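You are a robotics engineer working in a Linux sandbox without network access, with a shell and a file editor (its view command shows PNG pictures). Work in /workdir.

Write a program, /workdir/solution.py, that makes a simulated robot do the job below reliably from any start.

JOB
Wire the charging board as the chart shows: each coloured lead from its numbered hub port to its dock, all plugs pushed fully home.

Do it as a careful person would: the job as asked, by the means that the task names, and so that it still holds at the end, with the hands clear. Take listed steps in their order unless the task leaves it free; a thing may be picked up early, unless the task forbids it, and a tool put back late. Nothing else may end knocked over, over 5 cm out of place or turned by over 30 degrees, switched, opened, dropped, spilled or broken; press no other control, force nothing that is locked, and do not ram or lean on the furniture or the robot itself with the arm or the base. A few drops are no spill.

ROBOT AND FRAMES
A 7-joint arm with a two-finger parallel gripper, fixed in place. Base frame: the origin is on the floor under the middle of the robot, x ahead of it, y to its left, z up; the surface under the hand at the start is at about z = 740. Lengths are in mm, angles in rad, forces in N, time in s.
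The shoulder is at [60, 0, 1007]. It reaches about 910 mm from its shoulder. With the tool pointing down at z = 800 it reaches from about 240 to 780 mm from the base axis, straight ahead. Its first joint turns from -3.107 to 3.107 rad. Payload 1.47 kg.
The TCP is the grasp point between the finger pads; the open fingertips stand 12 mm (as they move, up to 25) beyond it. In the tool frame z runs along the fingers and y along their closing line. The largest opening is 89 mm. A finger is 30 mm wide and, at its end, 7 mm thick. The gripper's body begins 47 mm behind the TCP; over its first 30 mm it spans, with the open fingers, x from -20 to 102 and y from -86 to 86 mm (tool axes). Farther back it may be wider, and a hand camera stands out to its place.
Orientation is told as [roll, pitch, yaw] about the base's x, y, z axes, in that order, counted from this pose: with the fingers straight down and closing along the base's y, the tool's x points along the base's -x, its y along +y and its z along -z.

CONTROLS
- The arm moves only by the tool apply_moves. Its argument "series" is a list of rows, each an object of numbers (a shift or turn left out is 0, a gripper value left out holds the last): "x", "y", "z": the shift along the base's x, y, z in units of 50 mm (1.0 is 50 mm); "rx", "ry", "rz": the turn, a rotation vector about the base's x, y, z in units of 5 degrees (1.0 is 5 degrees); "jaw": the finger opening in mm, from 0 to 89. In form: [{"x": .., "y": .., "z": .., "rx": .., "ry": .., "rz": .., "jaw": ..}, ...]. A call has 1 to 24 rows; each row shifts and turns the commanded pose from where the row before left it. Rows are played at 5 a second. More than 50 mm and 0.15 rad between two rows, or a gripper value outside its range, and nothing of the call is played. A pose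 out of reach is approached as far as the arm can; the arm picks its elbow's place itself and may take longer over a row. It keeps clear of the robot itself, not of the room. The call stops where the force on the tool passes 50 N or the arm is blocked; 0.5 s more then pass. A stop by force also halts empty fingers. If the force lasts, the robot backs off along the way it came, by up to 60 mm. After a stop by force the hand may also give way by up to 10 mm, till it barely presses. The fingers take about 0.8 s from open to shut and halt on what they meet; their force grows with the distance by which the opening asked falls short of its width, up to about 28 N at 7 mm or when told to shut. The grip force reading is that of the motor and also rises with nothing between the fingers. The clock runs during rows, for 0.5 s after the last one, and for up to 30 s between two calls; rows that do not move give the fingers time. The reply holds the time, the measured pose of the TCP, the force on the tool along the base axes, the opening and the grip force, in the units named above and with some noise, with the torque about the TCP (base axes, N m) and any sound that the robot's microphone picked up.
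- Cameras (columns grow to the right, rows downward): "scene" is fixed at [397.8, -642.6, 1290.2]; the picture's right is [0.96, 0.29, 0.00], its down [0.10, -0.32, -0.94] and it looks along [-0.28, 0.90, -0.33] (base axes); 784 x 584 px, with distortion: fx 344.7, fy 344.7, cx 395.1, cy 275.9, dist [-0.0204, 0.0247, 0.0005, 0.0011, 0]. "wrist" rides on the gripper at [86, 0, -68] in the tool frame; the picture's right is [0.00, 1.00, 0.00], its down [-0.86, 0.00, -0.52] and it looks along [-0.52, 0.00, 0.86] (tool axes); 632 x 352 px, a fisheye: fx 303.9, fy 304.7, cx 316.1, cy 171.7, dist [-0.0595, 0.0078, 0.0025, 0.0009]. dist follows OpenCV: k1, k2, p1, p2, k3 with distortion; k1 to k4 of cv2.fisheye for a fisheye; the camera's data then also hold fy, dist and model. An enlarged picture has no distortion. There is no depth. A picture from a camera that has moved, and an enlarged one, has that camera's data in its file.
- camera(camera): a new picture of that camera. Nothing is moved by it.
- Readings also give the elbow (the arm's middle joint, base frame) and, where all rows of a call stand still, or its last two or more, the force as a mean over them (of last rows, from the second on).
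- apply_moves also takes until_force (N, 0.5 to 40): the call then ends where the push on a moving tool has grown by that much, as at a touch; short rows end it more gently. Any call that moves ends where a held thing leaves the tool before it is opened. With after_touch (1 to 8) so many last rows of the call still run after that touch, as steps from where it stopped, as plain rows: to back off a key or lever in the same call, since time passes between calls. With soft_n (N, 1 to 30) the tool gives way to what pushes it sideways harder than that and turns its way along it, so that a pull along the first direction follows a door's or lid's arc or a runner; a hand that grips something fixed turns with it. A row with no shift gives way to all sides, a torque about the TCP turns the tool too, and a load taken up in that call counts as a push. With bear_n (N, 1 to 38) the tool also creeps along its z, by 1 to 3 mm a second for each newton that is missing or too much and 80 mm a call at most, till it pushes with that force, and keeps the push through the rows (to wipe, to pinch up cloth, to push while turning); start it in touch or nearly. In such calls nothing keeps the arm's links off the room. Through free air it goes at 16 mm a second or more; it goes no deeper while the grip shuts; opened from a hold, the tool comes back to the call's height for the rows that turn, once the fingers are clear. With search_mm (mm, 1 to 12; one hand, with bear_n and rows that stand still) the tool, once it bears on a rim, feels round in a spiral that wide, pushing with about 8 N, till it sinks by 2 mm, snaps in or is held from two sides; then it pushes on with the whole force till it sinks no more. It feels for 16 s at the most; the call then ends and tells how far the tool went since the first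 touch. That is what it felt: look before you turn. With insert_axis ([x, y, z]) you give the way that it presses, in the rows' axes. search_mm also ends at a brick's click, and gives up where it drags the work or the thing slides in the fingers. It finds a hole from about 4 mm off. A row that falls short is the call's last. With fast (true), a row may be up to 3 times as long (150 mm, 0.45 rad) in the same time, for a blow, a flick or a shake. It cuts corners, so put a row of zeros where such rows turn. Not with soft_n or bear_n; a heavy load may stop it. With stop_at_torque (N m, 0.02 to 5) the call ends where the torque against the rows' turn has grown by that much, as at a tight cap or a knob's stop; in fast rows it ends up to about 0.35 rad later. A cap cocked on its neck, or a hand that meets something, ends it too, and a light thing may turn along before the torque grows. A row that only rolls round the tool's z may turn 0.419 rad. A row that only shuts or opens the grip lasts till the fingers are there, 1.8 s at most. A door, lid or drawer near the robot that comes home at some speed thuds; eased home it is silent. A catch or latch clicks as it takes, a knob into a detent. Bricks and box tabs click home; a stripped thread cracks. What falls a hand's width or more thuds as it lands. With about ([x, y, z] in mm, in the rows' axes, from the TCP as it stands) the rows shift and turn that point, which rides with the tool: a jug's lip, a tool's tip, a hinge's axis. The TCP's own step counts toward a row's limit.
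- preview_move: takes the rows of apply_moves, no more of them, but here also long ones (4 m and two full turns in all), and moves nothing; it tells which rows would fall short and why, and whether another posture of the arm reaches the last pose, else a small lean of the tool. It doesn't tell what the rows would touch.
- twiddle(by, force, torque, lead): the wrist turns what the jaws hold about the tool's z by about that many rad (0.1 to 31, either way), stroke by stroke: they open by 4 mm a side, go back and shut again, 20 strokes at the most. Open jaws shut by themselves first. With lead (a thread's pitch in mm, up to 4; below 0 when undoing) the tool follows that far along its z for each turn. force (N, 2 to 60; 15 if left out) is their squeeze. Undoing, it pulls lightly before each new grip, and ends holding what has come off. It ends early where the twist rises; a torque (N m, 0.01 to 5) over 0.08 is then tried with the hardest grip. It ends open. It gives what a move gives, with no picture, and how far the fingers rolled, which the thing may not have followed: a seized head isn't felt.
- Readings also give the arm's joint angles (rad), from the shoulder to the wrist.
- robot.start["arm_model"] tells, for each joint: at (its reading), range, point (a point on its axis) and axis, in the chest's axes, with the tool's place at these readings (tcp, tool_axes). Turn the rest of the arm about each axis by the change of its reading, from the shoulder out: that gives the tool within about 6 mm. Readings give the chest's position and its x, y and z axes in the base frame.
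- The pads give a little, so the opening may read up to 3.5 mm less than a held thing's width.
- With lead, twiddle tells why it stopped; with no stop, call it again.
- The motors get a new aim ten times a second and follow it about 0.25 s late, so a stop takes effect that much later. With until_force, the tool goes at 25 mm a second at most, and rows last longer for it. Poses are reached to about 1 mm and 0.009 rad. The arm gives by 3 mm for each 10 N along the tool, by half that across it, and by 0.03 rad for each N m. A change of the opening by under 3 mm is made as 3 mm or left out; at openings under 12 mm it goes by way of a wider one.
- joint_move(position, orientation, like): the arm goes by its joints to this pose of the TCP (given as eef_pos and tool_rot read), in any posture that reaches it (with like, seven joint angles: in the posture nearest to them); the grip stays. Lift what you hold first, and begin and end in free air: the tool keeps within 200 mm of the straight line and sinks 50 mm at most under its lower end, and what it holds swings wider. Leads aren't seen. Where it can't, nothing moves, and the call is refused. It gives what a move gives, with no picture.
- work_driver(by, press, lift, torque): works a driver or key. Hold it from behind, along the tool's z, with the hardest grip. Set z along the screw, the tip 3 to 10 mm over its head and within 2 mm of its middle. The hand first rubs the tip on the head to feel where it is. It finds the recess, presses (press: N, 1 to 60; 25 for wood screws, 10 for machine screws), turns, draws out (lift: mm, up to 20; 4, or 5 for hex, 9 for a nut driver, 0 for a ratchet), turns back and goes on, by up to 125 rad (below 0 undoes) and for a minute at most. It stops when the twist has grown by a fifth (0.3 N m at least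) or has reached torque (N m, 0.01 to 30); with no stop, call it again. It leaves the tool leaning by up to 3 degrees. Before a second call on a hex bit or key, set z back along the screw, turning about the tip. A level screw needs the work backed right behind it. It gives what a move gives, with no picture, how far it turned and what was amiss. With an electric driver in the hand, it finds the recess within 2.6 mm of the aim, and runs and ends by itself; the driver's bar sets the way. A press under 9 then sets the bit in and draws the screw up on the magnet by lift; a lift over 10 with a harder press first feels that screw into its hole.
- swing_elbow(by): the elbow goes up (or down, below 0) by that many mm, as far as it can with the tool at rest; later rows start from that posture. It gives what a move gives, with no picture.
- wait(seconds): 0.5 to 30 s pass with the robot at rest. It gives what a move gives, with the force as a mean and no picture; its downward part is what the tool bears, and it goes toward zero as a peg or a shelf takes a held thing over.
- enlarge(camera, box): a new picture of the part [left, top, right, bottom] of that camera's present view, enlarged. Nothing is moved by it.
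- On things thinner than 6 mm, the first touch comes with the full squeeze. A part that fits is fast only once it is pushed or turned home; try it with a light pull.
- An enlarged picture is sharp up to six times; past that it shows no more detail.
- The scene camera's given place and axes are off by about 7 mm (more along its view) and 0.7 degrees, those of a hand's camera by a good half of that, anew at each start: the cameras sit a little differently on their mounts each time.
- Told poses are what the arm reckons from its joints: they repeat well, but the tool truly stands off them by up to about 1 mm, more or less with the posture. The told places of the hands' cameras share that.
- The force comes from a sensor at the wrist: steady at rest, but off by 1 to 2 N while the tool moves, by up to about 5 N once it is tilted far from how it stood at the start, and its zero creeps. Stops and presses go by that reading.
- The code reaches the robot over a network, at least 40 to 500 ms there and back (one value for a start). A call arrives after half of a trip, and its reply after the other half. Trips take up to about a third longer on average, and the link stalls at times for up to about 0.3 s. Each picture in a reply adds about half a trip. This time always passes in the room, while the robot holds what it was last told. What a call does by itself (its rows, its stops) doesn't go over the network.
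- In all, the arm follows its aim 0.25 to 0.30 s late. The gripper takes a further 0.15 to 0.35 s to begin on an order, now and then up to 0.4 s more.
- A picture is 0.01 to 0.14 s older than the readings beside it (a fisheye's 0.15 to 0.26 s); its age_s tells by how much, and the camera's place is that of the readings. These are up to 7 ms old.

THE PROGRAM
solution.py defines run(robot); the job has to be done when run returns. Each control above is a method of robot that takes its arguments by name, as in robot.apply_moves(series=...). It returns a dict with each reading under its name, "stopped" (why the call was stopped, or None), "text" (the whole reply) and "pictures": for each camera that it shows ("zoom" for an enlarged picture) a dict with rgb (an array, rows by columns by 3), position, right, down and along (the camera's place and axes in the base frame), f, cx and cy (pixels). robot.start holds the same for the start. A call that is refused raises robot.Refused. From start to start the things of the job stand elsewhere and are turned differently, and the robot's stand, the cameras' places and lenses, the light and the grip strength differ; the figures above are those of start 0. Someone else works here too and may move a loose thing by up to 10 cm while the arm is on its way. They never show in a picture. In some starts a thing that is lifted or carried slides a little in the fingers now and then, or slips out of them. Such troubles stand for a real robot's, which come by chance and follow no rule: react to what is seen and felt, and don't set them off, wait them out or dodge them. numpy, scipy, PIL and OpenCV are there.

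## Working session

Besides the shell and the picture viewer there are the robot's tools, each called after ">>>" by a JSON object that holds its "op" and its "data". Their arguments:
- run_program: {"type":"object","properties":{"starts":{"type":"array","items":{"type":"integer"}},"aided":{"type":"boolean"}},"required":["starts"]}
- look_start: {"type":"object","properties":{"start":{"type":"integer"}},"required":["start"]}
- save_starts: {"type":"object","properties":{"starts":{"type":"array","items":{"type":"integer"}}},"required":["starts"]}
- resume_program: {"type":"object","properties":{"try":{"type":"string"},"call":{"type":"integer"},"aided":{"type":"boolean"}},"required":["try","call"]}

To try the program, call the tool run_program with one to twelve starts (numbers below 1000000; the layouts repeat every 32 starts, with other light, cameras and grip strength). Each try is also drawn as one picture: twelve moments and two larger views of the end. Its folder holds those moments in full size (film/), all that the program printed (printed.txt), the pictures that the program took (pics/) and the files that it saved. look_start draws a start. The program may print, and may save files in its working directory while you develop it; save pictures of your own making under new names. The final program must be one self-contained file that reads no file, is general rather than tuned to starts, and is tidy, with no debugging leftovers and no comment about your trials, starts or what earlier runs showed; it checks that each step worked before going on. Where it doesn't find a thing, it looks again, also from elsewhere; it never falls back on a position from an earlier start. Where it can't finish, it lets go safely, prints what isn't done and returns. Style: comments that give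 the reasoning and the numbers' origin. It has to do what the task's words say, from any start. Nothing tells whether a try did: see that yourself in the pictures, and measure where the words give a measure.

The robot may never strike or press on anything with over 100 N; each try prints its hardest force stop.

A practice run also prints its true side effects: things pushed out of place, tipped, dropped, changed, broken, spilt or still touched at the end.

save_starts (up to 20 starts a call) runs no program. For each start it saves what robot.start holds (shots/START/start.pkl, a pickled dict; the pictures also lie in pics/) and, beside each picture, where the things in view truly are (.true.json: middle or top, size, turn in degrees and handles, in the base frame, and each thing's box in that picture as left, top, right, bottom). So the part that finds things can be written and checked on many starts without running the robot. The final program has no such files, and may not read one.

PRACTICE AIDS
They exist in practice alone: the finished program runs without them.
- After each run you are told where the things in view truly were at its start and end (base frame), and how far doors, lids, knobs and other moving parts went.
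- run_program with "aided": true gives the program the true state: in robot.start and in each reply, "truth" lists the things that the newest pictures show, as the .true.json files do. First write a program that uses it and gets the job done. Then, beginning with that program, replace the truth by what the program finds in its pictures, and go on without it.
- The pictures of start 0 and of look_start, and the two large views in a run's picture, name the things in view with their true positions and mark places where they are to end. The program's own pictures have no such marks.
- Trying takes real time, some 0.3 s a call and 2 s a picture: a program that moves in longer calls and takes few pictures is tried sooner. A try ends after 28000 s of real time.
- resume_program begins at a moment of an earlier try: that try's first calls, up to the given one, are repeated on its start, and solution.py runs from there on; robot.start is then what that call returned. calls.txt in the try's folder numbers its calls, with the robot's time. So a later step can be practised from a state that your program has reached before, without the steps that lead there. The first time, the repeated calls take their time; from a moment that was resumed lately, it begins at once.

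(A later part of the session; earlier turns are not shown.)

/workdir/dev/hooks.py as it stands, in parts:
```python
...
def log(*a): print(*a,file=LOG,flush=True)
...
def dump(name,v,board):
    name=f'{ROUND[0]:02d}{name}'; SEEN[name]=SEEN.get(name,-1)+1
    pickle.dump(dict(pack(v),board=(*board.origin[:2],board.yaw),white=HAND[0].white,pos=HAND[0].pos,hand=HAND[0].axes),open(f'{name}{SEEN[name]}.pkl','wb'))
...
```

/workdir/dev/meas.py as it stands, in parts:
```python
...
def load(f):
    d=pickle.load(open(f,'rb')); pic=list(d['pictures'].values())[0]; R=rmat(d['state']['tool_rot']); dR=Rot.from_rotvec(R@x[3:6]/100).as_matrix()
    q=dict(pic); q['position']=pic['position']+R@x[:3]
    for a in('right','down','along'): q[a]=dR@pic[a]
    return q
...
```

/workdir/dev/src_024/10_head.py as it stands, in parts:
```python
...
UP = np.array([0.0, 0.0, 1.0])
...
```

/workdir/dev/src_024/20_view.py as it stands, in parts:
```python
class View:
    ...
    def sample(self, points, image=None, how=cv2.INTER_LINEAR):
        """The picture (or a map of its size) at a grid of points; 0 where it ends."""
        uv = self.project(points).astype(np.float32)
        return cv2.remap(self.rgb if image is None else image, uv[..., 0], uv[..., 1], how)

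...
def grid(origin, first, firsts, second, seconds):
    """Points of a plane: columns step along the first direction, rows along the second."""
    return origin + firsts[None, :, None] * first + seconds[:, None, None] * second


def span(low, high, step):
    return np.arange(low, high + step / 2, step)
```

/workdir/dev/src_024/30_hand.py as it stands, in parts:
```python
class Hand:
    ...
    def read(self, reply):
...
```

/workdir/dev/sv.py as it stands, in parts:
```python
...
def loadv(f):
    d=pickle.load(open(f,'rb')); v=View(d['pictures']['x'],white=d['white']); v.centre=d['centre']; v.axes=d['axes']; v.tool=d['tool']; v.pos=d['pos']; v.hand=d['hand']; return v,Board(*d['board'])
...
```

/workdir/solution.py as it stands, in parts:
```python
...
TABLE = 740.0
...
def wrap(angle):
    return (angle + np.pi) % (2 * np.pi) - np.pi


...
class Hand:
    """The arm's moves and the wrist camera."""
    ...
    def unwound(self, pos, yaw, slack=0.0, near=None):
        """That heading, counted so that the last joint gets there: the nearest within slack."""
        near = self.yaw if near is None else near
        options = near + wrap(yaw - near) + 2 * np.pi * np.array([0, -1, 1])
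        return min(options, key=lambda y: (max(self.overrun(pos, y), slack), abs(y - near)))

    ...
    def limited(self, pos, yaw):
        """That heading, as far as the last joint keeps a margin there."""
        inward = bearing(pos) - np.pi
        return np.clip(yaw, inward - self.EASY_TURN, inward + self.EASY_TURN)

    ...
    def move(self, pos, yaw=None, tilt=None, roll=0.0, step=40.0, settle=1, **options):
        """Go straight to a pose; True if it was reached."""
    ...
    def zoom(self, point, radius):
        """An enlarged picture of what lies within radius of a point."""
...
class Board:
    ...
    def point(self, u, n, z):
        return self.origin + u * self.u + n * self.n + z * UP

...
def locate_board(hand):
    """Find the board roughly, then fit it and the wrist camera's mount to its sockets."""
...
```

```bash
cd /workdir; cat dev/hooks.py; cat dev/brief.py; cat dev/sub.py; cat dev/sv.py; ls shots/0 shots/0/pics; cat shots/0/pics/*scene.true.json | head -60
```

```text
import pickle, time
np.set_printoptions(precision=1,suppress=True,linewidth=250)
LOG=open('log.txt','w'); ROUND=[0]; SEEN={}
def log(*a): print(*a,file=LOG,flush=True)
def pack(v): return dict(pictures={'x':v.picture},centre=v.centre,axes=v.axes,tool=v.tool)
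def dump(name,v,board):
    name=f'{ROUND[0]:02d}{name}'; SEEN[name]=SEEN.get(name,-1)+1
    pickle.dump(dict(pack(v),board=(*board.origin[:2],board.yaw),white=HAND[0].white,pos=HAND[0].pos,hand=HAND[0].axes),open(f'{name}{SEEN[name]}.pkl','wb'))
HAND=[None]
_init=Hand.__init__
def _i(self,robot): HAND[0]=self; _init(self,robot)
Hand.__init__=_i
def dev_survey(job,survey,todo):
    ROUND[0]+=1
    for v in survey.views: dump('v',v,job.board)
    pickle.dump([e.home for e in job.ends],open(f'{ROUND[0]:02d}home.pk','wb'))
    log(f'--- {ROUND[0]} t={job.hand.reply["clock"]:.0f} edge {survey.edge} next: {todo[0] if todo else None}; seated',*[f'{p.support:.2f}/{job.board.local(p.front)[1]:+.1f}/{np.degrees(wrap(p.yaw-job.board.yaw)):.0f}' for p in survey.seated.values()],'POP'*('pop' in job.hand.heard))
    log('   ',' '.join(f"{e.colour[0]}{'AB'[e.kind is not USB_A]}:"+('?' if e not in survey.plugs else '{:.0f},{:.0f},{:.0f}'.format(*job.board.local(survey.plugs[e].middle)[:2],np.degrees(wrap(survey.plugs[e].yaw-job.board.yaw)))+f'({survey.plugs[e].support:.2f}'+'S'*int(survey.plugs[e].on_side)+')') for e in job.ends if not e.home))

_move=Hand.move
def _m(self,pos,yaw=None,tilt=None,**k):
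    q0=np.round(self.reply['joint angles'],2).tolist(); ok=_move(self,pos,yaw,tilt,**k)
    if not ok and not ('until_force' in k and 'force' in (self.reply['stopped'] or '')):
        log('  SHORT',self.pos-pos,None if yaw is None else round(self.yaw-yaw,2),q0,np.round(self.reply['joint angles'],2).tolist(),self.reply['elbow'][2],self.reply['stopped'])
    return ok
Hand.move=_m
_run=run
def run(robot):
    global locate_board
    if RESUME:
        d=pickle.load(open(RESUME[0]+f'/{RESUME[1]:02d}v0.pkl','rb')); homes=pickle.load(open(RESUME[0]+f'/{RESUME[1]:02d}home.pk','rb'))
        st=pickle.load(open(f'/workdir/shots/{RESUME[2]}/start.pkl','rb'))
        def _j(self,robot):
            HAND[0]=self
            class R: start=st
            _init(self,R); self.robot=robot; self.read(robot.start); self.white=d['white']
            p=d['pictures']['x']; told=np.array([p[k] for k in('right','down','along')])
            self.mount=np.r_[(d['centre']-p['position'])@d['tool'],Rotation.from_matrix(d['axes'].T@told).as_rotvec()@d['tool']]
        Hand.__init__=_j; locate_board=lambda hand: Board(*d['board']); ROUND[0]=RESUME[1]-1
        _w=Job.work
        def w(self):
            for e,h in zip(self.ends,homes): e.home=h
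            _w(self)
        Job.work=w
    _run(robot)
_sv=Job.survey
def _s(self,aside):
    if ROUND[0]>=STOP: raise SystemExit
    log(f'@ {self.hand.reply["clock"]:.1f}'); return _sv(self,aside)
Job.survey=_s

_sw=Hand.swing
def _w2(self,pos,yaw,tilt):
    q0=np.round(self.reply['joint angles'],1); t=self.reply['clock']; w=self.width; _sw(self,pos,yaw,tilt)
    if np.linalg.norm(self.pos-pos)>4 or self.reply['stopped'] or abs(q0[2])>1 or abs(self.reply['joint angles'][2])>.4: log('  SWING',self.pos-pos,q0,np.round(self.reply['joint angles'],1),f"{self.reply['clock']-t:.1f}",self.reply['stopped'])
Hand.swing=_w2
import os,re
_mm=re.search(r'start(\d+)',os.getcwd()); VARIANT=int(_mm.group(1))//32 if _mm else 0; log('cwd',os.getcwd(),VARIANT)
import sys,glob,re
for a in sys.argv[1:]:
  for D in sorted(glob.glob(f'runs/{a}_*')):
    out=[]
    for blk in open(D+'/log.txt').read().split('--- ')[1:]:
        k=blk.split()[0]; t=''
        m=re.search(r'connect (\w)\w+ plug for (\w+)',blk)
        if 'anchor' in blk: t+='anch.'
        if m: t+=m.group(1)+('A' if m.group(2)=='port' else 'B')
        if re.search(r'^peel',blk,re.M): t+='peel'
        elif re.search(r'^pull',blk,re.M): t+='pull-'+blk.split('next: ')[1][0]
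        for w,s in(('tip over -','.tip-'),('tip over 0','.tip+'),('press again','PRESS'),('regrip','.regrip'),('doubted','.doubt'),('held up','.HELD'),('reads','.WIDTH'),('slid','.SLID'),('slipped','.SLIPPED'),('met some','.MET'),('not where','.MOVED'),('go in','.NOGO'),('to be seen','.UNSEEN'),('POP','.POP'),('nothing\n','.EMPTY'),('does not get','.ARM')):
            if w in blk: t+=s
        if blk.count('  push')>1: t+='.x%d'%blk.count('  push')
        out.append(f'{k}:{t}' if len(t)>2 else t)
    print(D[5:],*out)
def sub(f,a,b):
    f='/workdir/dev/src/'+f; s=open(f).read(); assert s.count(a)==1,(f,s.count(a),a); open(f,'w').write(s.replace(a,b))
def between(f,a,b,new):
    f='/workdir/dev/src/'+f; s=open(f).read(); i=s.index(a); j=s.index(b,i) if b else len(s); open(f,'w').write(s[:i]+new+s[j:])
import sys,glob,pickle,os,re
for f in sorted(glob.glob('dev/src/[1-7]*.py')): exec(''.join(l for l in open(f) if '#DEV' not in l))
np.set_printoptions(precision=1,suppress=True,linewidth=200)
WIR={1: ("blue", "face brush"), 2: ("orange", "toothbrush"), 3: ("green", "flosser"), 4: ("red", "lash curler")}
def loadv(f):
    d=pickle.load(open(f,'rb')); v=View(d['pictures']['x'],white=d['white']); v.centre=d['centre']; v.axes=d['axes']; v.tool=d['tool']; v.pos=d['pos']; v.hand=d['hand']; return v,Board(*d['board'])
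def ends_of(D,k):
    ends=Job(None,None,WIR).ends
    for e,h in zip(ends,pickle.load(open(f'{D}/{k:02d}home.pk','rb'))): e.home=h
    return ends
def survey_of(D,k):
    V=[loadv(f'{D}/{k:02d}v{i}.pkl') for i in range(3)]; return Survey([v for v,_ in V],V[0][1],ends_of(D,k),[],np.random.default_rng(0))
def ortho(D,k,step=1.6):
    V=[loadv(f'{D}/{k:02d}v{i}.pkl') for i in range(3)]; b=V[0][1]; us=span(-500,500,step); ns=span(-330,30,step)[::-1]
    G=grid(b.point(0,0,744),b.u,us,b.n,ns); near=np.argmin([abs(us-u) for u in Survey.STATIONS],0)
    im=np.choose(near[None,:,None],[v.sample(G,cv2.GaussianBlur(v.rgb,(0,0),step*.5)) for v,_ in V])[:,:,::-1].copy()
    px=lambda u,n:(int((u+500)/step),int((30-n)/step))
    blk=[t for t in open(D+'/log.txt').read().split('--- ')[1:] if t.startswith(f'{k} ')]
    if blk:
        m=re.search(r'pull \[(.*?)\] (\S+) (\S+) \[(.*?)\]',blk[0])
        if m:
            a,c=[list(map(float,m.group(i).split())) for i in(1,4)]; cv2.arrowedLine(im,px(*a[:2]),px(*c[:2]),(255,255,255),1,cv2.LINE_AA,tipLength=.1)
        m=re.search(r'landing \[(.*?)\]',blk[0])
        if m: cv2.circle(im,px(*map(float,m.group(1).split()[:2])),5,(255,255,255),1,cv2.LINE_AA)
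        m=re.search(r'connect (.*)',blk[0]) or re.search(r'next: (.*?);',blk[0]); cv2.putText(im,m.group(1).replace(' plug for','')+(' TROUBLE' if 'TROUBLE' in blk[0] else ''),(80,im.shape[0]-6),0,.45,(255,255,255),1,cv2.LINE_AA)
    cv2.putText(im,f'{D.split("start")[1][-4:]}:{k}',(3,im.shape[0]-6),0,.45,(0,255,255),1,cv2.LINE_AA); return im
if __name__=='__main__':
    ims=[]; step=float(os.environ.get('STEP',1.6)); C=int(os.environ.get('C',3))
    for a in sys.argv[1:]:
        D,_,ks=a.partition(':'); D=D if '/' in D else sorted(glob.glob(f'runs/*_start{D}'))[-1]
        allk=sorted(int(os.path.basename(f)[:2]) for f in glob.glob(D+'/*home.pk'))
        ks=allk if not ks else [k for p in ks.split(',') for k in (range(int(p.split('-')[0]),int(p.split('-')[-1])+1)) if k in allk]
        ims+=[ortho(D,k,step) for k in ks]
    while len(ims)%C: ims.append(ims[0]*0)
    cv2.imwrite('dev/v.jpg',np.vstack([np.hstack(ims[i:i+C]) for i in range(0,len(ims),C)]))
shots/0:
pics
start.pkl

shots/0/pics:
000_scene.json
000_scene.png
000_scene.true.json
000_wrist.json
000_wrist.png
000_wrist.true.json
{"time_s": 0.0, "things": [{"name": "blue lead", "centre": [528.0, 60.0, 743.0], "corners": [[603.0, 14.0, 742.0], [472.0, 142.0, 746.0], [419.0, 116.0, 745.0], [577.0, -15.0, 742.0]], "top_z": 747.0, "box": [490, 388, 580, 447]}, {"name": "blue plug", "centre": [402.0, 128.0, 745.0], "size": [17.0, 10.0, 47.0], "yaw": 54.0, "tilt": 90, "foot_top_z": [740.0, 750.0], "box": [474, 381, 491, 392]}, {"name": "blue plug", "centre": [454.0, 152.0, 745.0], "size": [13.0, 10.0, 44.0], "yaw": 61.0, "tilt": 88, "foot_top_z": [740.0, 751.0], "box": [496, 379, 514, 389]}, {"name": "orange lead", "centre": [287.0, 382.0, 743.0], "corners": [[286.0, 474.0, 742.0], [247.0, 458.0, 742.0], [321.0, 265.0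, 745.0], [349.0, 318.0, 746.0]], "top_z": 746.0, "box": [440, 321, 468, 354]}, {"name": "orange plug", "centre": [340.0, 255.0, 745.0], "size": [17.0, 10.0, 47.0], "yaw": -118.0, "tilt": 90, "foot_top_z": [740.0, 750.0], "box": [457, 353, 472, 360]}, {"name": "orange plug", "centre": [368.0, 308.0, 746.0], "size": [12.0, 12.0, 48.0], "yaw": -118.0, "tilt": 90, "foot_top_z": [740.0, 752.0], "box": [468, 345, 482, 352]}, {"name": "green lead", "centre": [96.0, 504.0, 743.0], "corners": [[205.0, 475.0, 746.0], [33.0, 569.0, 742.0], [8.0, 529.0, 742.0], [174.0, 423.0, 745.0]], "top_z": 746.0, "box": [385, 303, 432, 324]}, {"name": "green plug", "centre": [193.0, 412.0, 745.0], "size": [17.0, 10.0, 47.0], "yaw": -121.0, "tilt": 90, "foot_top_z": [740.0, 750.0], "box": [420, 323, 432, 329]}, {"name": "green plug", "centre": [224.0, 464.0, 746.0], "size": [12.0, 12.0, 48.0], "yaw": -121.0, "tilt": 90, "foot_top_z": [740.0, 752.0], "box": [432, 318, 442, 323]}, {"name": "red lead", "centre": [548.0, 169.0, 744.0], "corners": [[531.0, 289.0, 745.0], [483.0, 249.0, 745.0], [563.0, 80.0, 747.0], [604.0, 103.0, 748.0]], "top_z": 749.0, "box": [515, 360, 574, 413]}, {"name": "red plug", "centre": [477.0, 269.0, 745.0], "size": [17.0, 10.0, 47.0], "yaw": 18.0, "tilt": 90, "foot_top_z": [740.0, 750.0], "box": [509, 357, 517, 366]}, {"name": "red plug", "centre": [525.0, 308.0, 745.0], "size": [13.0, 10.0, 44.0], "yaw": 18.0, "tilt": 90, "foot_top_z": [740.0, 750.0], "box": [526, 353, 534, 361]}, {"name": "face brush", "centre": [401.0, 556.0, 853.0], "size": [42.0, 41.0, 93.0], "yaw": -48.0, "tilt": 0, "foot_top_z": [806.0, 899.0], "box": [485, 276, 498, 297]}, {"name": "travel toothbrush", "centre": [316.0, 655.0, 915.0], "size": [26.0, 26.0, 218.0], "yaw": -48.0, "tilt": 0, "foot_top_z":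 [806.0, 1024.0], "box": [467, 234, 475, 285]}]}
```

```bash
cd /workdir; ls runs | tail -14; ls runs/024_*start30* | head -30; ls runs/024_*start30*/pics | head -30; python3 -c "
import json
for t in json.load(open('shots/0/pics/000_scene.true.json'))['things']:
    if 'plug' not in t['name'] and 'lead' not in t['name']: print(t)
"
```

```text
023_start57
023_start6
024_start10
024_start15
024_start18
024_start22
024_start26
024_start27
024_start29
024_start30
024_start4
024_start5
024_start8
024_start9
01h0.pkl
01home.pk
01s0.pkl
01v0.pkl
01v1.pkl
01v2.pkl
02h0.pkl
02home.pk
02s0.pkl
02v0.pkl
02v1.pkl
02v2.pkl
03h0.pkl
03home.pk
03s0.pkl
03v0.pkl
03v1.pkl
03v2.pkl
04h0.pkl
04home.pk
04s0.pkl
04v0.pkl
04v1.pkl
04v2.pkl
05h0.pkl
05home.pk
05s0.pkl
05v0.pkl
05v1.pkl
05v2.pkl
000_scene.json
000_scene.png
000_wrist.json
000_wrist.png
004_wrist.json
004_wrist.png
008_zoom.json
008_zoom.png
011_zoom.json
011_zoom.png
013_zoom.json
013_zoom.png
016_zoom.json
016_zoom.png
018_zoom.json
018_zoom.png
021_zoom.json
021_zoom.png
027_zoom.json
027_zoom.png
033_zoom.json
033_zoom.png
036_zoom.json
036_zoom.png
038_zoom.json
038_zoom.png
042_zoom.json
042_zoom.png
072_zoom.json
072_zoom.png
{'name': 'face brush', 'centre': [401.0, 556.0, 853.0], 'size': [42.0, 41.0, 93.0], 'yaw': -48.0, 'tilt': 0, 'foot_top_z': [806.0, 899.0], 'box': [485, 276, 498, 297]}
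{'name': 'travel toothbrush', 'centre': [316.0, 655.0, 915.0], 'size': [26.0, 26.0, 218.0], 'yaw': -48.0, 'tilt': 0, 'foot_top_z': [806.0, 1024.0], 'box': [467, 234, 475, 285]}
```

View /workdir/start0/pics/000_wrist.png

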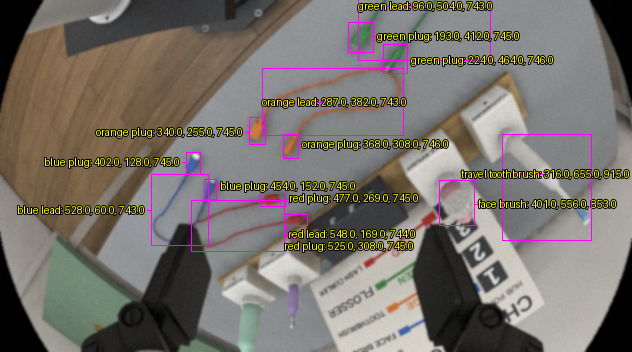

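```bash
cd /workdir; cp -r dev/src dev/src_025pre; cat > dev/exp_chart.py <<'EOF'

def run(robot):
    hand = Hand(robot)
    board = locate_board(hand)
    hand.move(board.point(0,-160,TABLE+330))
    for u,turn in ((0,0.35),(110,0.35),(-110,-0.2)):
        place=board.point(u,-70,TABLE+430)
        yaw=hand.limited(place,hand.unwound(place,board.yaw+turn,0.5))
        ok=hand.move(place,yaw,0.45,settle=4)
        log(ok,np.round(hand.reply['joint angles'],2),wrap(yaw-board.yaw))
        dump('c',hand.zoom(board.point(0,250,TABLE+110),420),board)
EOF
cat dev/src/*.py dev/hooks.py dev/exp_chart.py > solution.py; python3 -m py_compile solution.py
```

```text
(no output)
```

>>> {"op": "run_program", "data": {"starts": [0,1,2,3,4,5,6,7,8,9,10,11]}}

```text
start 0: the program ran to its end; ended at 62 s after 32 calls; force stops 0; side effects: none; picture: runs/025_start0/film.png
truly, at the start (base frame, mm): blue lead middle [528.0, 60.0, 743.0]; blue plug middle [402.0, 128.0, 745.0], turned 54.0 degrees; blue plug middle [454.0, 152.0, 745.0], turned 61.0 degrees; orange lead middle [287.0, 382.0, 743.0]; orange plug middle [340.0, 255.0, 745.0], turned -118.0 degrees; orange plug middle [368.0, 308.0, 746.0], turned -118.0 degrees; green lead middle [96.0, 504.0, 743.0]; green plug middle [193.0, 412.0, 745.0], turned -121.0 degrees; green plug middle [224.0, 464.0, 746.0], turned -121.0 degrees; red lead middle [548.0, 169.0, 744.0]; red plug middle [477.0, 269.0, 745.0], turned 18.0 degrees; red plug middle [525.0, 308.0, 745.0], turned 18.0 degrees; face brush middle [401.0, 556.0, 853.0], turned -48.0 degrees; travel toothbrush middle [316.0, 655.0, 915.0], turned -48.0 degrees
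truly, at the end (base frame, mm): blue lead middle [528.0, 60.0, 743.0]; blue plug middle [402.0, 128.0, 745.0], turned 54.0 degrees; blue plug middle [454.0, 152.0, 745.0], turned 61.0 degrees; orange lead middle [287.0, 382.0, 743.0]; orange plug middle [340.0, 255.0, 745.0], turned -118.0 degrees; orange plug middle [368.0, 308.0, 746.0], turned -118.0 degrees; green lead middle [96.0, 504.0, 743.0]; green plug middle [193.0, 412.0, 745.0], turned -121.0 degrees; green plug middle [224.0, 464.0, 746.0], turned -121.0 degrees; red lead middle [548.0, 169.0, 744.0]; red plug middle [477.0, 269.0, 745.0], turned 18.0 degrees; red plug middle [525.0, 308.0, 745.0], turned 18.0 degrees; lash curler middle [630.0, 306.0, 864.0], turned -48.0 degrees; face brush middle [401.0, 556.0, 853.0], turned -48.0 degrees; water flosser middle [717.0, 209.0, 907.0], turned -48.0 degrees

start 1: the program ran to its end; ended at 74 s after 32 calls; force stops 0; side effects: none; picture: runs/025_start1/film.png
truly, at the start (base frame, mm): blue lead middle [367.0, 244.0, 743.0]; blue plug middle [241.0, 289.0, 745.0], turned 58.0 degrees; blue plug middle [274.0, 339.0, 745.0], turned 58.0 degrees; orange lead middle [188.0, 660.0, 743.0]; orange plug middle [219.0, 544.0, 745.0], turned -170.0 degrees; orange plug middle [278.0, 554.0, 746.0], turned -170.0 degrees; green lead middle [42.0, 628.0, 743.0]; green plug middle [110.0, 513.0, 745.0], turned -136.0 degrees; green plug middle [154.0, 554.0, 746.0], turned -136.0 degrees; red lead middle [456.0, 368.0, 743.0]; red plug middle [355.0, 421.0, 745.0], turned 75.0 degrees; red plug middle [371.0, 479.0, 745.0], turned 74.0 degrees; travel toothbrush middle [251.0, 732.0, 915.0], turned -49.0 degrees
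truly, at the end (base frame, mm): blue lead middle [367.0, 244.0, 743.0]; blue plug middle [241.0, 289.0, 745.0], turned 58.0 degrees; blue plug middle [274.0, 339.0, 745.0], turned 58.0 degrees; orange lead middle [188.0, 660.0, 743.0]; orange plug middle [219.0, 544.0, 745.0], turned -170.0 degrees; orange plug middle [278.0, 554.0, 746.0], turned -170.0 degrees; green lead middle [42.0, 628.0, 743.0]; green plug middle [110.0, 513.0, 745.0], turned -136.0 degrees; green plug middle [154.0, 554.0, 746.0], turned -136.0 degrees; red lead middle [456.0, 368.0, 743.0]; red plug middle [355.0, 421.0, 745.0], turned 75.0 degrees; red plug middle [371.0, 479.0, 745.0], turned 74.0 degrees; lash curler middle [561.0, 379.0, 864.0], turned -49.0 degrees; face brush middle [334.0, 632.0, 853.0], turned -49.0 degrees; water flosser middle [647.0, 282.0, 907.0], turned -49.0 degrees

start 2: the program ran to its end; ended at 58 s after 32 calls; force stops 0; side effects: none; picture: runs/025_start2/film.png
truly, at the start (base frame, mm): blue lead middle [330.0, 220.0, 743.0]; blue plug middle [220.0, 295.0, 745.0], turned 43.0 degrees; blue plug middle [265.0, 335.0, 745.0], turned 43.0 degrees; orange lead middle [155.0, 487.0, 744.0]; orange plug middle [271.0, 418.0, 745.0], turned -106.0 degrees; orange plug middle [287.0, 477.0, 746.0], turned -110.0 degrees; green lead middle [148.0, 488.0, 744.0]; green plug middle [152.0, 353.0, 745.0], turned -164.0 degrees; green plug middle [209.0, 370.0, 746.0], turned -164.0 degrees; red lead middle [441.0, 249.0, 743.0]; red plug middle [353.0, 349.0, 745.0], turned 28.0 degrees; red plug middle [407.0, 377.0, 745.0], turned 28.0 degrees; water flosser middle [629.0, 269.0, 907.0], turned -48.0 degrees; lash curler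 middle [543.0, 366.0, 864.0], turned -48.0 degrees
truly, at the end (base frame, mm): blue lead middle [330.0, 220.0, 743.0]; blue plug middle [220.0, 295.0, 745.0], turned 43.0 degrees; blue plug middle [265.0, 335.0, 745.0], turned 43.0 degrees; orange lead middle [155.0, 487.0, 744.0]; orange plug middle [271.0, 418.0, 745.0], turned -106.0 degrees; orange plug middle [287.0, 477.0, 746.0], turned -110.0 degrees; green lead middle [148.0, 488.0, 744.0]; green plug middle [152.0, 353.0, 745.0], turned -164.0 degrees; green plug middle [209.0, 370.0, 746.0], turned -164.0 degrees; red lead middle [441.0, 249.0, 743.0]; red plug middle [353.0, 349.0, 745.0], turned 28.0 degrees; red plug middle [407.0, 377.0, 745.0], turned 28.0 degrees; lash curler middle [543.0, 366.0, 864.0], turned -48.0 degrees; face brush middle [313.0, 617.0, 853.0], turned -48.0 degrees; water flosser middle [629.0, 269.0, 907.0], turned -48.0 degrees; travel toothbrush middle [229.0, 717.0, 915.0], turned -48.0 degrees

start 3: the program ran to its end; ended at 69 s after 32 calls; force stops 0; side effects: none; picture: runs/025_start3/film.png
truly, at the start (base frame, mm): blue lead middle [460.0, 178.0, 743.0]; blue plug middle [338.0, 231.0, 745.0], turned 54.0 degrees; blue plug middle [375.0, 278.0, 745.0], turned 54.0 degrees; orange lead middle [218.0, 477.0, 743.0]; orange plug middle [273.0, 356.0, 745.0], turned -142.0 degrees; orange plug middle [321.0, 392.0, 746.0], turned -142.0 degrees; green lead middle [73.0, 616.0, 743.0]; green plug middle [120.0, 491.0, 745.0], turned -146.0 degrees; green plug middle [170.0, 524.0, 746.0], turned -146.0 degrees; red lead middle [558.0, 266.0, 743.0]; red plug middle [465.0, 323.0, 745.0], turned 74.0 degrees; red plug middle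 [448.0, 351.0, 745.0], turned 85.0 degrees; face brush middle [329.0, 654.0, 853.0], turned -48.0 degrees; travel toothbrush middle [244.0, 753.0, 915.0], turned -48.0 degrees; lash curler middle [560.0, 405.0, 864.0], turned -48.0 degrees
truly, at the end (base frame, mm): blue lead middle [460.0, 178.0, 743.0]; blue plug middle [338.0, 231.0, 745.0], turned 54.0 degrees; blue plug middle [375.0, 278.0, 745.0], turned 54.0 degrees; orange lead middle [218.0, 477.0, 743.0]; orange plug middle [273.0, 356.0, 745.0], turned -142.0 degrees; orange plug middle [321.0, 392.0, 746.0], turned -142.0 degrees; green lead middle [73.0, 616.0, 743.0]; green plug middle [120.0, 491.0, 745.0], turned -146.0 degrees; green plug middle [170.0, 524.0, 746.0], turned -146.0 degrees; red lead middle [558.0, 266.0, 743.0]; red plug middle [465.0, 323.0, 745.0], turned 74.0 degrees; red plug middle [448.0, 351.0, 745.0], turned 85.0 degrees; lash curler middle [560.0, 405.0, 864.0], turned -48.0 degrees; face brush middle [329.0, 654.0, 853.0], turned -48.0 degrees; water flosser middle [647.0, 309.0, 907.0], turned -48.0 degrees

start 4: the program ran to its end; ended at 61 s after 32 calls; force stops 0; side effects: none; picture: runs/025_start4/film.png
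truly, at the start (base frame, mm): blue lead middle [472.0, 214.0, 743.0]; blue plug middle [369.0, 298.0, 745.0], turned 38.0 degrees; blue plug middle [417.0, 334.0, 745.0], turned 38.0 degrees; orange lead middle [310.0, 588.0, 743.0]; orange plug middle [377.0, 482.0, 745.0], turned -147.0 degrees; orange plug middle [427.0, 514.0, 746.0], turned -147.0 degrees; green lead middle [145.0, 479.0, 743.0]; green plug middle [230.0, 375.0, 745.0], turned -128.0 degrees; green plug middle [267.0, 422.0, 746.0], turned -128.0 degrees; red lead middle [607.0, 197.0, 743.0]; red plug middle [512.0, 290.0, 745.0], turned 33.0 degrees; red plug middle [562.0, 321.0, 745.0], turned 33.0 degrees; lash curler middle [674.0, 392.0, 864.0], turned -41.0 degrees
truly, at the end (base frame, mm): blue lead middle [472.0, 214.0, 743.0]; blue plug middle [369.0, 298.0, 745.0], turned 38.0 degrees; blue plug middle [417.0, 334.0, 745.0], turned 38.0 degrees; orange lead middle [310.0, 588.0, 743.0]; orange plug middle [377.0, 482.0, 745.0], turned -147.0 degrees; orange plug middle [427.0, 514.0, 746.0], turned -147.0 degrees; green lead middle [145.0, 479.0, 743.0]; green plug middle [230.0, 375.0, 745.0], turned -128.0 degrees; green plug middle [267.0, 422.0, 746.0], turned -128.0 degrees; red lead middle [607.0, 197.0, 743.0]; red plug middle [512.0, 290.0, 745.0], turned 33.0 degrees; red plug middle [562.0, 321.0, 745.0], turned 33.0 degrees; lash curler middle [674.0, 392.0, 864.0], turned -41.0 degrees; water flosser middle [772.0, 306.0, 907.0], turned -41.0 degrees; face brush middle [415.0, 613.0, 853.0], turned -41.0 degrees

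start 5: the program ran to its end; ended at 70 s after 32 calls; force stops 0; side effects: none; picture: runs/025_start5/film.png
truly, at the start (base frame, mm): blue lead middle [372.0, 123.0, 743.0]; blue plug middle [294.0, 231.0, 745.0], turned 23.0 degrees; blue plug middle [350.0, 253.0, 745.0], turned 23.0 degrees; orange lead middle [111.0, 496.0, 744.0]; orange plug middle [212.0, 422.0, 745.0], turned -114.0 degrees; orange plug middle [247.0, 465.0, 746.0], turned -114.0 degrees; green lead middle [85.0, 422.0, 744.0]; green plug middle [169.0, 314.0, 745.0], turned -131.0 degrees; green plug middle [200.0, 365.0, 746.0], turned -130.0 degrees; red lead middle [433.0, 314.0, 743.0]; red plug middle [316.0, 371.0, 745.0], turned 56.0 degrees; red plug middle [351.0, 420.0, 745.0], turned 56.0 degrees; lash curler middle [488.0, 416.0, 864.0], turned -43.0 degrees; water flosser middle [583.0, 327.0, 907.0], turned -43.0 degrees; wiring chart middle [524.0, 628.0, 873.0], turned -33.0 degrees; face brush middle [237.0, 645.0, 853.0], turned -43.0 degrees
truly, at the end (base frame, mm): blue lead middle [372.0, 123.0, 743.0]; blue plug middle [294.0, 231.0, 745.0], turned 23.0 degrees; blue plug middle [350.0, 253.0, 745.0], turned 23.0 degrees; orange lead middle [111.0, 496.0, 744.0]; orange plug middle [212.0, 422.0, 745.0], turned -114.0 degrees; orange plug middle [247.0, 465.0, 746.0], turned -114.0 degrees; green lead middle [85.0, 422.0, 744.0]; green plug middle [169.0, 314.0, 745.0], turned -131.0 degrees; green plug middle [200.0, 365.0, 746.0], turned -130.0 degrees; red lead middle [433.0, 314.0, 743.0]; red plug middle [316.0, 371.0, 745.0], turned 56.0 degrees; red plug middle [351.0, 420.0, 745.0], turned 56.0 degrees; lash curler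 middle [488.0, 416.0, 864.0], turned -43.0 degrees; face brush middle [237.0, 645.0, 853.0], turned -43.0 degrees; water flosser middle [583.0, 327.0, 907.0], turned -43.0 degrees; travel toothbrush middle [145.0, 736.0, 915.0], turned -43.0 degrees

start 6: the program ran to its end; ended at 63 s after 32 calls; force stops 0; side effects: none; picture: runs/025_start6/film.png
truly, at the start (base frame, mm): blue lead middle [440.0, 139.0, 743.0]; blue plug middle [351.0, 238.0, 745.0], turned 29.0 degrees; blue plug middle [405.0, 266.0, 745.0], turned 29.0 degrees; orange lead middle [272.0, 460.0, 743.0]; orange plug middle [386.0, 390.0, 745.0], turned -108.0 degrees; orange plug middle [405.0, 446.0, 746.0], turned -109.0 degrees; green lead middle [180.0, 466.0, 743.0]; green plug middle [231.0, 342.0, 745.0], turned -145.0 degrees; green plug middle [279.0, 378.0, 746.0], turned -146.0 degrees; red lead middle [618.0, 109.0, 743.0]; red plug middle [546.0, 221.0, 745.0], turned 20.0 degrees; red plug middle [603.0, 240.0, 745.0], turned 20.0 degrees; face brush middle [459.0, 538.0, 853.0], turned -50.0 degrees; travel toothbrush middle [378.0, 639.0, 915.0], turned -50.0 degrees; lash curler middle [681.0, 280.0, 864.0], turned -50.0 degrees
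truly, at the end (base frame, mm): blue lead middle [440.0, 139.0, 743.0]; blue plug middle [351.0, 238.0, 745.0], turned 29.0 degrees; blue plug middle [405.0, 266.0, 745.0], turned 29.0 degrees; orange lead middle [272.0, 460.0, 743.0]; orange plug middle [386.0, 390.0, 745.0], turned -108.0 degrees; orange plug middle [405.0, 446.0, 746.0], turned -109.0 degrees; green lead middle [180.0, 466.0, 743.0]; green plug middle [231.0, 342.0, 745.0], turned -145.0 degrees; green plug middle [279.0, 378.0, 746.0], turned -146.0 degrees; red lead middle [618.0, 109.0, 743.0]; red plug middle [546.0, 221.0, 745.0], turned 20.0 degrees; red plug middle [603.0, 240.0, 745.0], turned 20.0 degrees; lash curler middle [681.0, 280.0, 864.0], turned -50.0 degrees; face brush middle [459.0, 538.0, 853.0], turned -50.0 degrees; water flosser middle [765.0, 181.0, 907.0], turned -50.0 degrees

start 7: the program ran to its end; ended at 58 s after 32 calls; force stops 0; side effects: none; picture: runs/025_start7/film.png
truly, at the start (base frame, mm): blue lead middle [385.0, 264.0, 743.0]; blue plug middle [265.0, 322.0, 745.0], turned 51.0 degrees; blue plug middle [304.0, 368.0, 745.0], turned 51.0 degrees; orange lead middle [230.0, 515.0, 743.0]; orange plug middle [318.0, 415.0, 745.0], turned -125.0 degrees; orange plug middle [353.0, 464.0, 746.0], turned -125.0 degrees; green lead middle [82.0, 509.0, 743.0]; green plug middle [181.0, 419.0, 745.0], turned -119.0 degrees; green plug middle [211.0, 471.0, 746.0], turned -119.0 degrees; red lead middle [516.0, 284.0, 743.0]; red plug middle [414.0, 339.0, 745.0], turned 73.0 degrees; red plug middle [433.0, 396.0, 745.0], turned 72.0 degrees; lash curler middle [583.0, 340.0, 864.0], turned -49.0 degrees; water flosser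 middle [668.0, 242.0, 907.0], turned -49.0 degrees; face brush middle [357.0, 594.0, 853.0], turned -49.0 degrees; travel toothbrush middle [274.0, 694.0, 915.0], turned -49.0 degrees
truly, at the end (base frame, mm): blue lead middle [385.0, 264.0, 743.0]; blue plug middle [265.0, 322.0, 745.0], turned 51.0 degrees; blue plug middle [304.0, 368.0, 745.0], turned 51.0 degrees; orange lead middle [230.0, 515.0, 743.0]; orange plug middle [318.0, 415.0, 745.0], turned -125.0 degrees; orange plug middle [353.0, 464.0, 746.0], turned -125.0 degrees; green lead middle [82.0, 509.0, 743.0]; green plug middle [181.0, 419.0, 745.0], turned -119.0 degrees; green plug middle [211.0, 471.0, 746.0], turned -119.0 degrees; red lead middle [516.0, 284.0, 743.0]; red plug middle [414.0, 339.0, 745.0], turned 73.0 degrees; red plug middle [433.0, 396.0, 745.0], turned 72.0 degrees; lash curler middle [583.0, 340.0, 864.0], turned -49.0 degrees; face brush middle [357.0, 594.0, 853.0], turned -49.0 degrees; water flosser middle [668.0, 242.0, 907.0], turned -49.0 degrees

start 8: the program ran to its end; ended at 58 s after 32 calls; force stops 0; side effects: none; picture: runs/025_start8/film.png
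truly, at the start (base frame, mm): blue lead middle [406.0, 93.0, 743.0]; blue plug middle [315.0, 190.0, 745.0], turned 30.0 degrees; blue plug middle [367.0, 219.0, 745.0], turned 30.0 degrees; orange lead middle [251.0, 525.0, 743.0]; orange plug middle [311.0, 410.0, 745.0], turned -145.0 degrees; orange plug middle [360.0, 444.0, 746.0], turned -145.0 degrees; green lead middle [17.0, 469.0, 742.0]; green plug middle [122.0, 387.0, 745.0], turned -115.0 degrees; green plug middle [147.0, 440.0, 746.0], turned -115.0 degrees; red lead middle [457.0, 274.0, 743.0]; red plug middle [364.0, 369.0, 745.0], turned 31.0 degrees; red plug middle [416.0, 399.0, 745.0], turned 31.0 degrees
truly, at the end (base frame, mm): blue lead middle [406.0, 93.0, 743.0]; blue plug middle [315.0, 190.0, 745.0], turned 30.0 degrees; blue plug middle [367.0, 219.0, 745.0], turned 30.0 degrees; orange lead middle [251.0, 525.0, 743.0]; orange plug middle [311.0, 410.0, 745.0], turned -145.0 degrees; orange plug middle [360.0, 444.0, 746.0], turned -145.0 degrees; green lead middle [17.0, 469.0, 742.0]; green plug middle [122.0, 387.0, 745.0], turned -115.0 degrees; green plug middle [147.0, 440.0, 746.0], turned -115.0 degrees; red lead middle [457.0, 274.0, 743.0]; red plug middle [364.0, 369.0, 745.0], turned 31.0 degrees; red plug middle [416.0, 399.0, 745.0], turned 31.0 degrees; lash curler middle [553.0, 359.0, 864.0], turned -47.0 degrees; face brush middle [318.0, 605.0, 853.0], turned -47.0 degrees; water flosser middle [642.0, 264.0, 907.0], turned -47.0 degrees; travel toothbrush middle [232.0, 702.0, 915.0], turned -47.0 degrees

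start 9: the program ran to its end; ended at 58 s after 32 calls; force stops 0; side effects: none; picture: runs/025_start9/film.png
truly, at the start (base frame, mm): blue lead middle [488.0, 100.0, 743.0]; blue plug middle [366.0, 153.0, 745.0], turned 53.0 degrees; blue plug middle [403.0, 201.0, 745.0], turned 53.0 degrees; orange lead middle [156.0, 567.0, 743.0]; orange plug middle [247.0, 469.0, 745.0], turned -124.0 degrees; orange plug middle [281.0, 519.0, 746.0], turned -124.0 degrees; green lead middle [109.0, 407.0, 743.0]; green plug middle [214.0, 325.0, 745.0], turned -115.0 degrees; green plug middle [240.0, 379.0, 746.0], turned -115.0 degrees; red lead middle [484.0, 255.0, 743.0]; red plug middle [357.0, 284.0, 745.0], turned 70.0 degrees; red plug middle [379.0, 340.0, 745.0], turned 70.0 degrees; travel toothbrush middle [211.0, 707.0, 915.0], turned -47.0 degrees; face brush middle [297.0, 610.0, 853.0], turned -47.0 degrees
truly, at the end (base frame, mm): blue lead middle [488.0, 100.0, 743.0]; blue plug middle [366.0, 153.0, 745.0], turned 53.0 degrees; blue plug middle [403.0, 201.0, 745.0], turned 53.0 degrees; orange lead middle [156.0, 567.0, 743.0]; orange plug middle [247.0, 469.0, 745.0], turned -124.0 degrees; orange plug middle [281.0, 519.0, 746.0], turned -124.0 degrees; green lead middle [109.0, 407.0, 743.0]; green plug middle [214.0, 325.0, 745.0], turned -115.0 degrees; green plug middle [240.0, 379.0, 746.0], turned -115.0 degrees; red lead middle [484.0, 255.0, 743.0]; red plug middle [357.0, 284.0, 745.0], turned 70.0 degrees; red plug middle [379.0, 340.0, 745.0], turned 70.0 degrees; lash curler middle [533.0, 365.0, 864.0], turned -47.0 degrees; face brush middle [297.0, 610.0, 853.0], turned -47.0 degrees; travel toothbrush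 middle [211.0, 707.0, 915.0], turned -47.0 degrees; water flosser middle [622.0, 270.0, 907.0], turned -47.0 degrees

start 10: the program ran to its end; ended at 58 s after 32 calls; force stops 0; side effects: none; picture: runs/025_start10/film.png
truly, at the start (base frame, mm): blue lead middle [498.0, 128.0, 743.0]; blue plug middle [393.0, 215.0, 745.0], turned 41.0 degrees; blue plug middle [443.0, 244.0, 745.0], turned 36.0 degrees; orange lead middle [191.0, 561.0, 743.0]; orange plug middle [279.0, 462.0, 745.0], turned -125.0 degrees; orange plug middle [314.0, 510.0, 746.0], turned -125.0 degrees; green lead middle [225.0, 418.0, 743.0]; green plug middle [330.0, 336.0, 745.0], turned -115.0 degrees; green plug middle [356.0, 390.0, 746.0], turned -115.0 degrees; red lead middle [544.0, 225.0, 743.0]; red plug middle [447.0, 314.0, 745.0], turned 35.0 degrees; red plug middle [496.0, 349.0, 745.0], turned 29.0 degrees; water flosser middle [676.0, 307.0, 907.0], turned -43.0 degrees; lash curler middle [581.0, 396.0, 864.0], turned -43.0 degrees
truly, at the end (base frame, mm): blue lead middle [498.0, 128.0, 743.0]; blue plug middle [393.0, 215.0, 745.0], turned 41.0 degrees; blue plug middle [443.0, 244.0, 745.0], turned 36.0 degrees; orange lead middle [191.0, 561.0, 743.0]; orange plug middle [279.0, 462.0, 745.0], turned -125.0 degrees; orange plug middle [314.0, 510.0, 746.0], turned -125.0 degrees; green lead middle [225.0, 418.0, 743.0]; green plug middle [330.0, 336.0, 745.0], turned -115.0 degrees; green plug middle [356.0, 390.0, 746.0], turned -115.0 degrees; red lead middle [544.0, 225.0, 743.0]; red plug middle [447.0, 314.0, 745.0], turned 35.0 degrees; red plug middle [496.0, 349.0, 745.0], turned 29.0 degrees; lash curler middle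 [581.0, 396.0, 864.0], turned -43.0 degrees; face brush middle [330.0, 625.0, 853.0], turned -43.0 degrees; water flosser middle [676.0, 307.0, 907.0], turned -43.0 degrees

start 11: the program ran to its end; ended at 65 s after 27 calls; force stops 0; side effects: none; picture: runs/025_start11/film.png
truly, at the start (base frame, mm): blue lead middle [634.0, 137.0, 743.0]; blue plug middle [502.0, 162.0, 745.0], turned 65.0 degrees; blue plug middle [529.0, 216.0, 745.0], turned 65.0 degrees; orange lead middle [455.0, 447.0, 743.0]; orange plug middle [476.0, 317.0, 745.0], turned -159.0 degrees; orange plug middle [533.0, 337.0, 746.0], turned -159.0 degrees; green lead middle [273.0, 496.0, 743.0]; green plug middle [301.0, 365.0, 745.0], turned -155.0 degrees; green plug middle [355.0, 391.0, 746.0], turned -155.0 degrees; red lead middle [712.0, 124.0, 743.0]; red plug middle [602.0, 200.0, 745.0], turned 44.0 degrees; red plug middle [647.0, 238.0, 745.0], turned 42.0 degrees; lash curler middle [742.0, 298.0, 864.0], turned -49.0 degrees; face brush middle [516.0, 551.0, 853.0], turned -49.0 degrees
truly, at the end (base frame, mm): blue lead middle [634.0, 137.0, 743.0]; blue plug middle [502.0, 162.0, 745.0], turned 65.0 degrees; blue plug middle [529.0, 216.0, 745.0], turned 65.0 degrees; orange lead middle [455.0, 447.0, 743.0]; orange plug middle [476.0, 317.0, 745.0], turned -159.0 degrees; orange plug middle [533.0, 337.0, 746.0], turned -159.0 degrees; green lead middle [273.0, 496.0, 743.0]; green plug middle [301.0, 365.0, 745.0], turned -155.0 degrees; green plug middle [355.0, 391.0, 746.0], turned -155.0 degrees; red lead middle [712.0, 124.0, 743.0]; red plug middle [602.0, 200.0, 745.0], turned 44.0 degrees; red plug middle [647.0,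 238.0, 745.0], turned 42.0 degrees; face brush middle [516.0, 551.0, 853.0], turned -49.0 degrees; travel toothbrush middle [433.0, 651.0, 915.0], turned -49.0 degrees; lash curler middle [742.0, 298.0, 864.0], turned -49.0 degrees
```

```bash
cd /workdir; for i in 0 4 11; do tail -n +2 runs/025_start$i/log.txt; done; cat > dev/t_chart0.py <<'EOF'
exec(open('dev/sv.py').read().split("if __name__")[0])
ims=[]
for s in (0,3,5,11):
  for k in range(3):
    v,b=loadv(f'runs/025_start{s}/00c{k}.pkl')
    if s==0: print(v.rgb.shape,v.picture['f'])
    lean=0.26; down=-(UP*np.cos(lean)+b.n*np.sin(lean))
    G=grid(b.point(0,255,873),b.u,span(-400,400,1.25),down,span(-180,180,1.25))
    ims.append(v.sample(G)[:,:,::-1])
cv2.imwrite('dev/v.jpg',np.vstack([np.hstack(ims[i:i+3]) for i in range(0,12,3)]))
EOF
python3 dev/t_chart0.py
```

```text
True [ 0.8 -0.2 -0.1  1.9  0.2  1.1  2.6] 0.4250796400214547
True [ 0.7 -0.2 -0.2  1.8  0.2  1.1  2.5] 0.34999999999999876
  SHORT [  92.4 -110.5   -3.9] -3.69 [0.71, -0.18, -0.24, 1.8, 0.23, 1.15, 2.47] [0.58, 0.72, -0.16, 0.4, 0.44, 2.38, 0.73] 1193.2 None
False [ 0.6  0.7 -0.2  0.4  0.4  2.4  0.7] -0.20000000000000062
True [ 1.4  0.  -0.7  1.6  0.2  1.1  2.6] 0.34999999999999964
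True [ 1.2  0.2 -0.8  1.4  0.4  1.3  2.3] 0.35000000000000053
  SHORT [ 129.8 -117.    -1.1] -4.51 [1.2, 0.16, -0.79, 1.45, 0.44, 1.26, 2.31] [0.57, 0.78, -0.49, 0.37, 0.88, 2.14, 1.4] 1181.9 None
False [ 0.6  0.8 -0.5  0.4  0.9  2.1  1.4] -0.26093790552265306
True [ 1.6  0.1 -1.1  1.5  0.4  1.2  2.5] 0.34999999999999964
True [ 1.2  0.3 -1.1  1.3  0.7  1.4  2.2] 0.34999999999999964
True [ 1.8  0.1 -1.1  1.5  0.4  1.2  2.5] 0.4831551755522163
(632, 632, 3) 239.0
(632, 632, 3) 343.5
(632, 632, 3) 384.4
```

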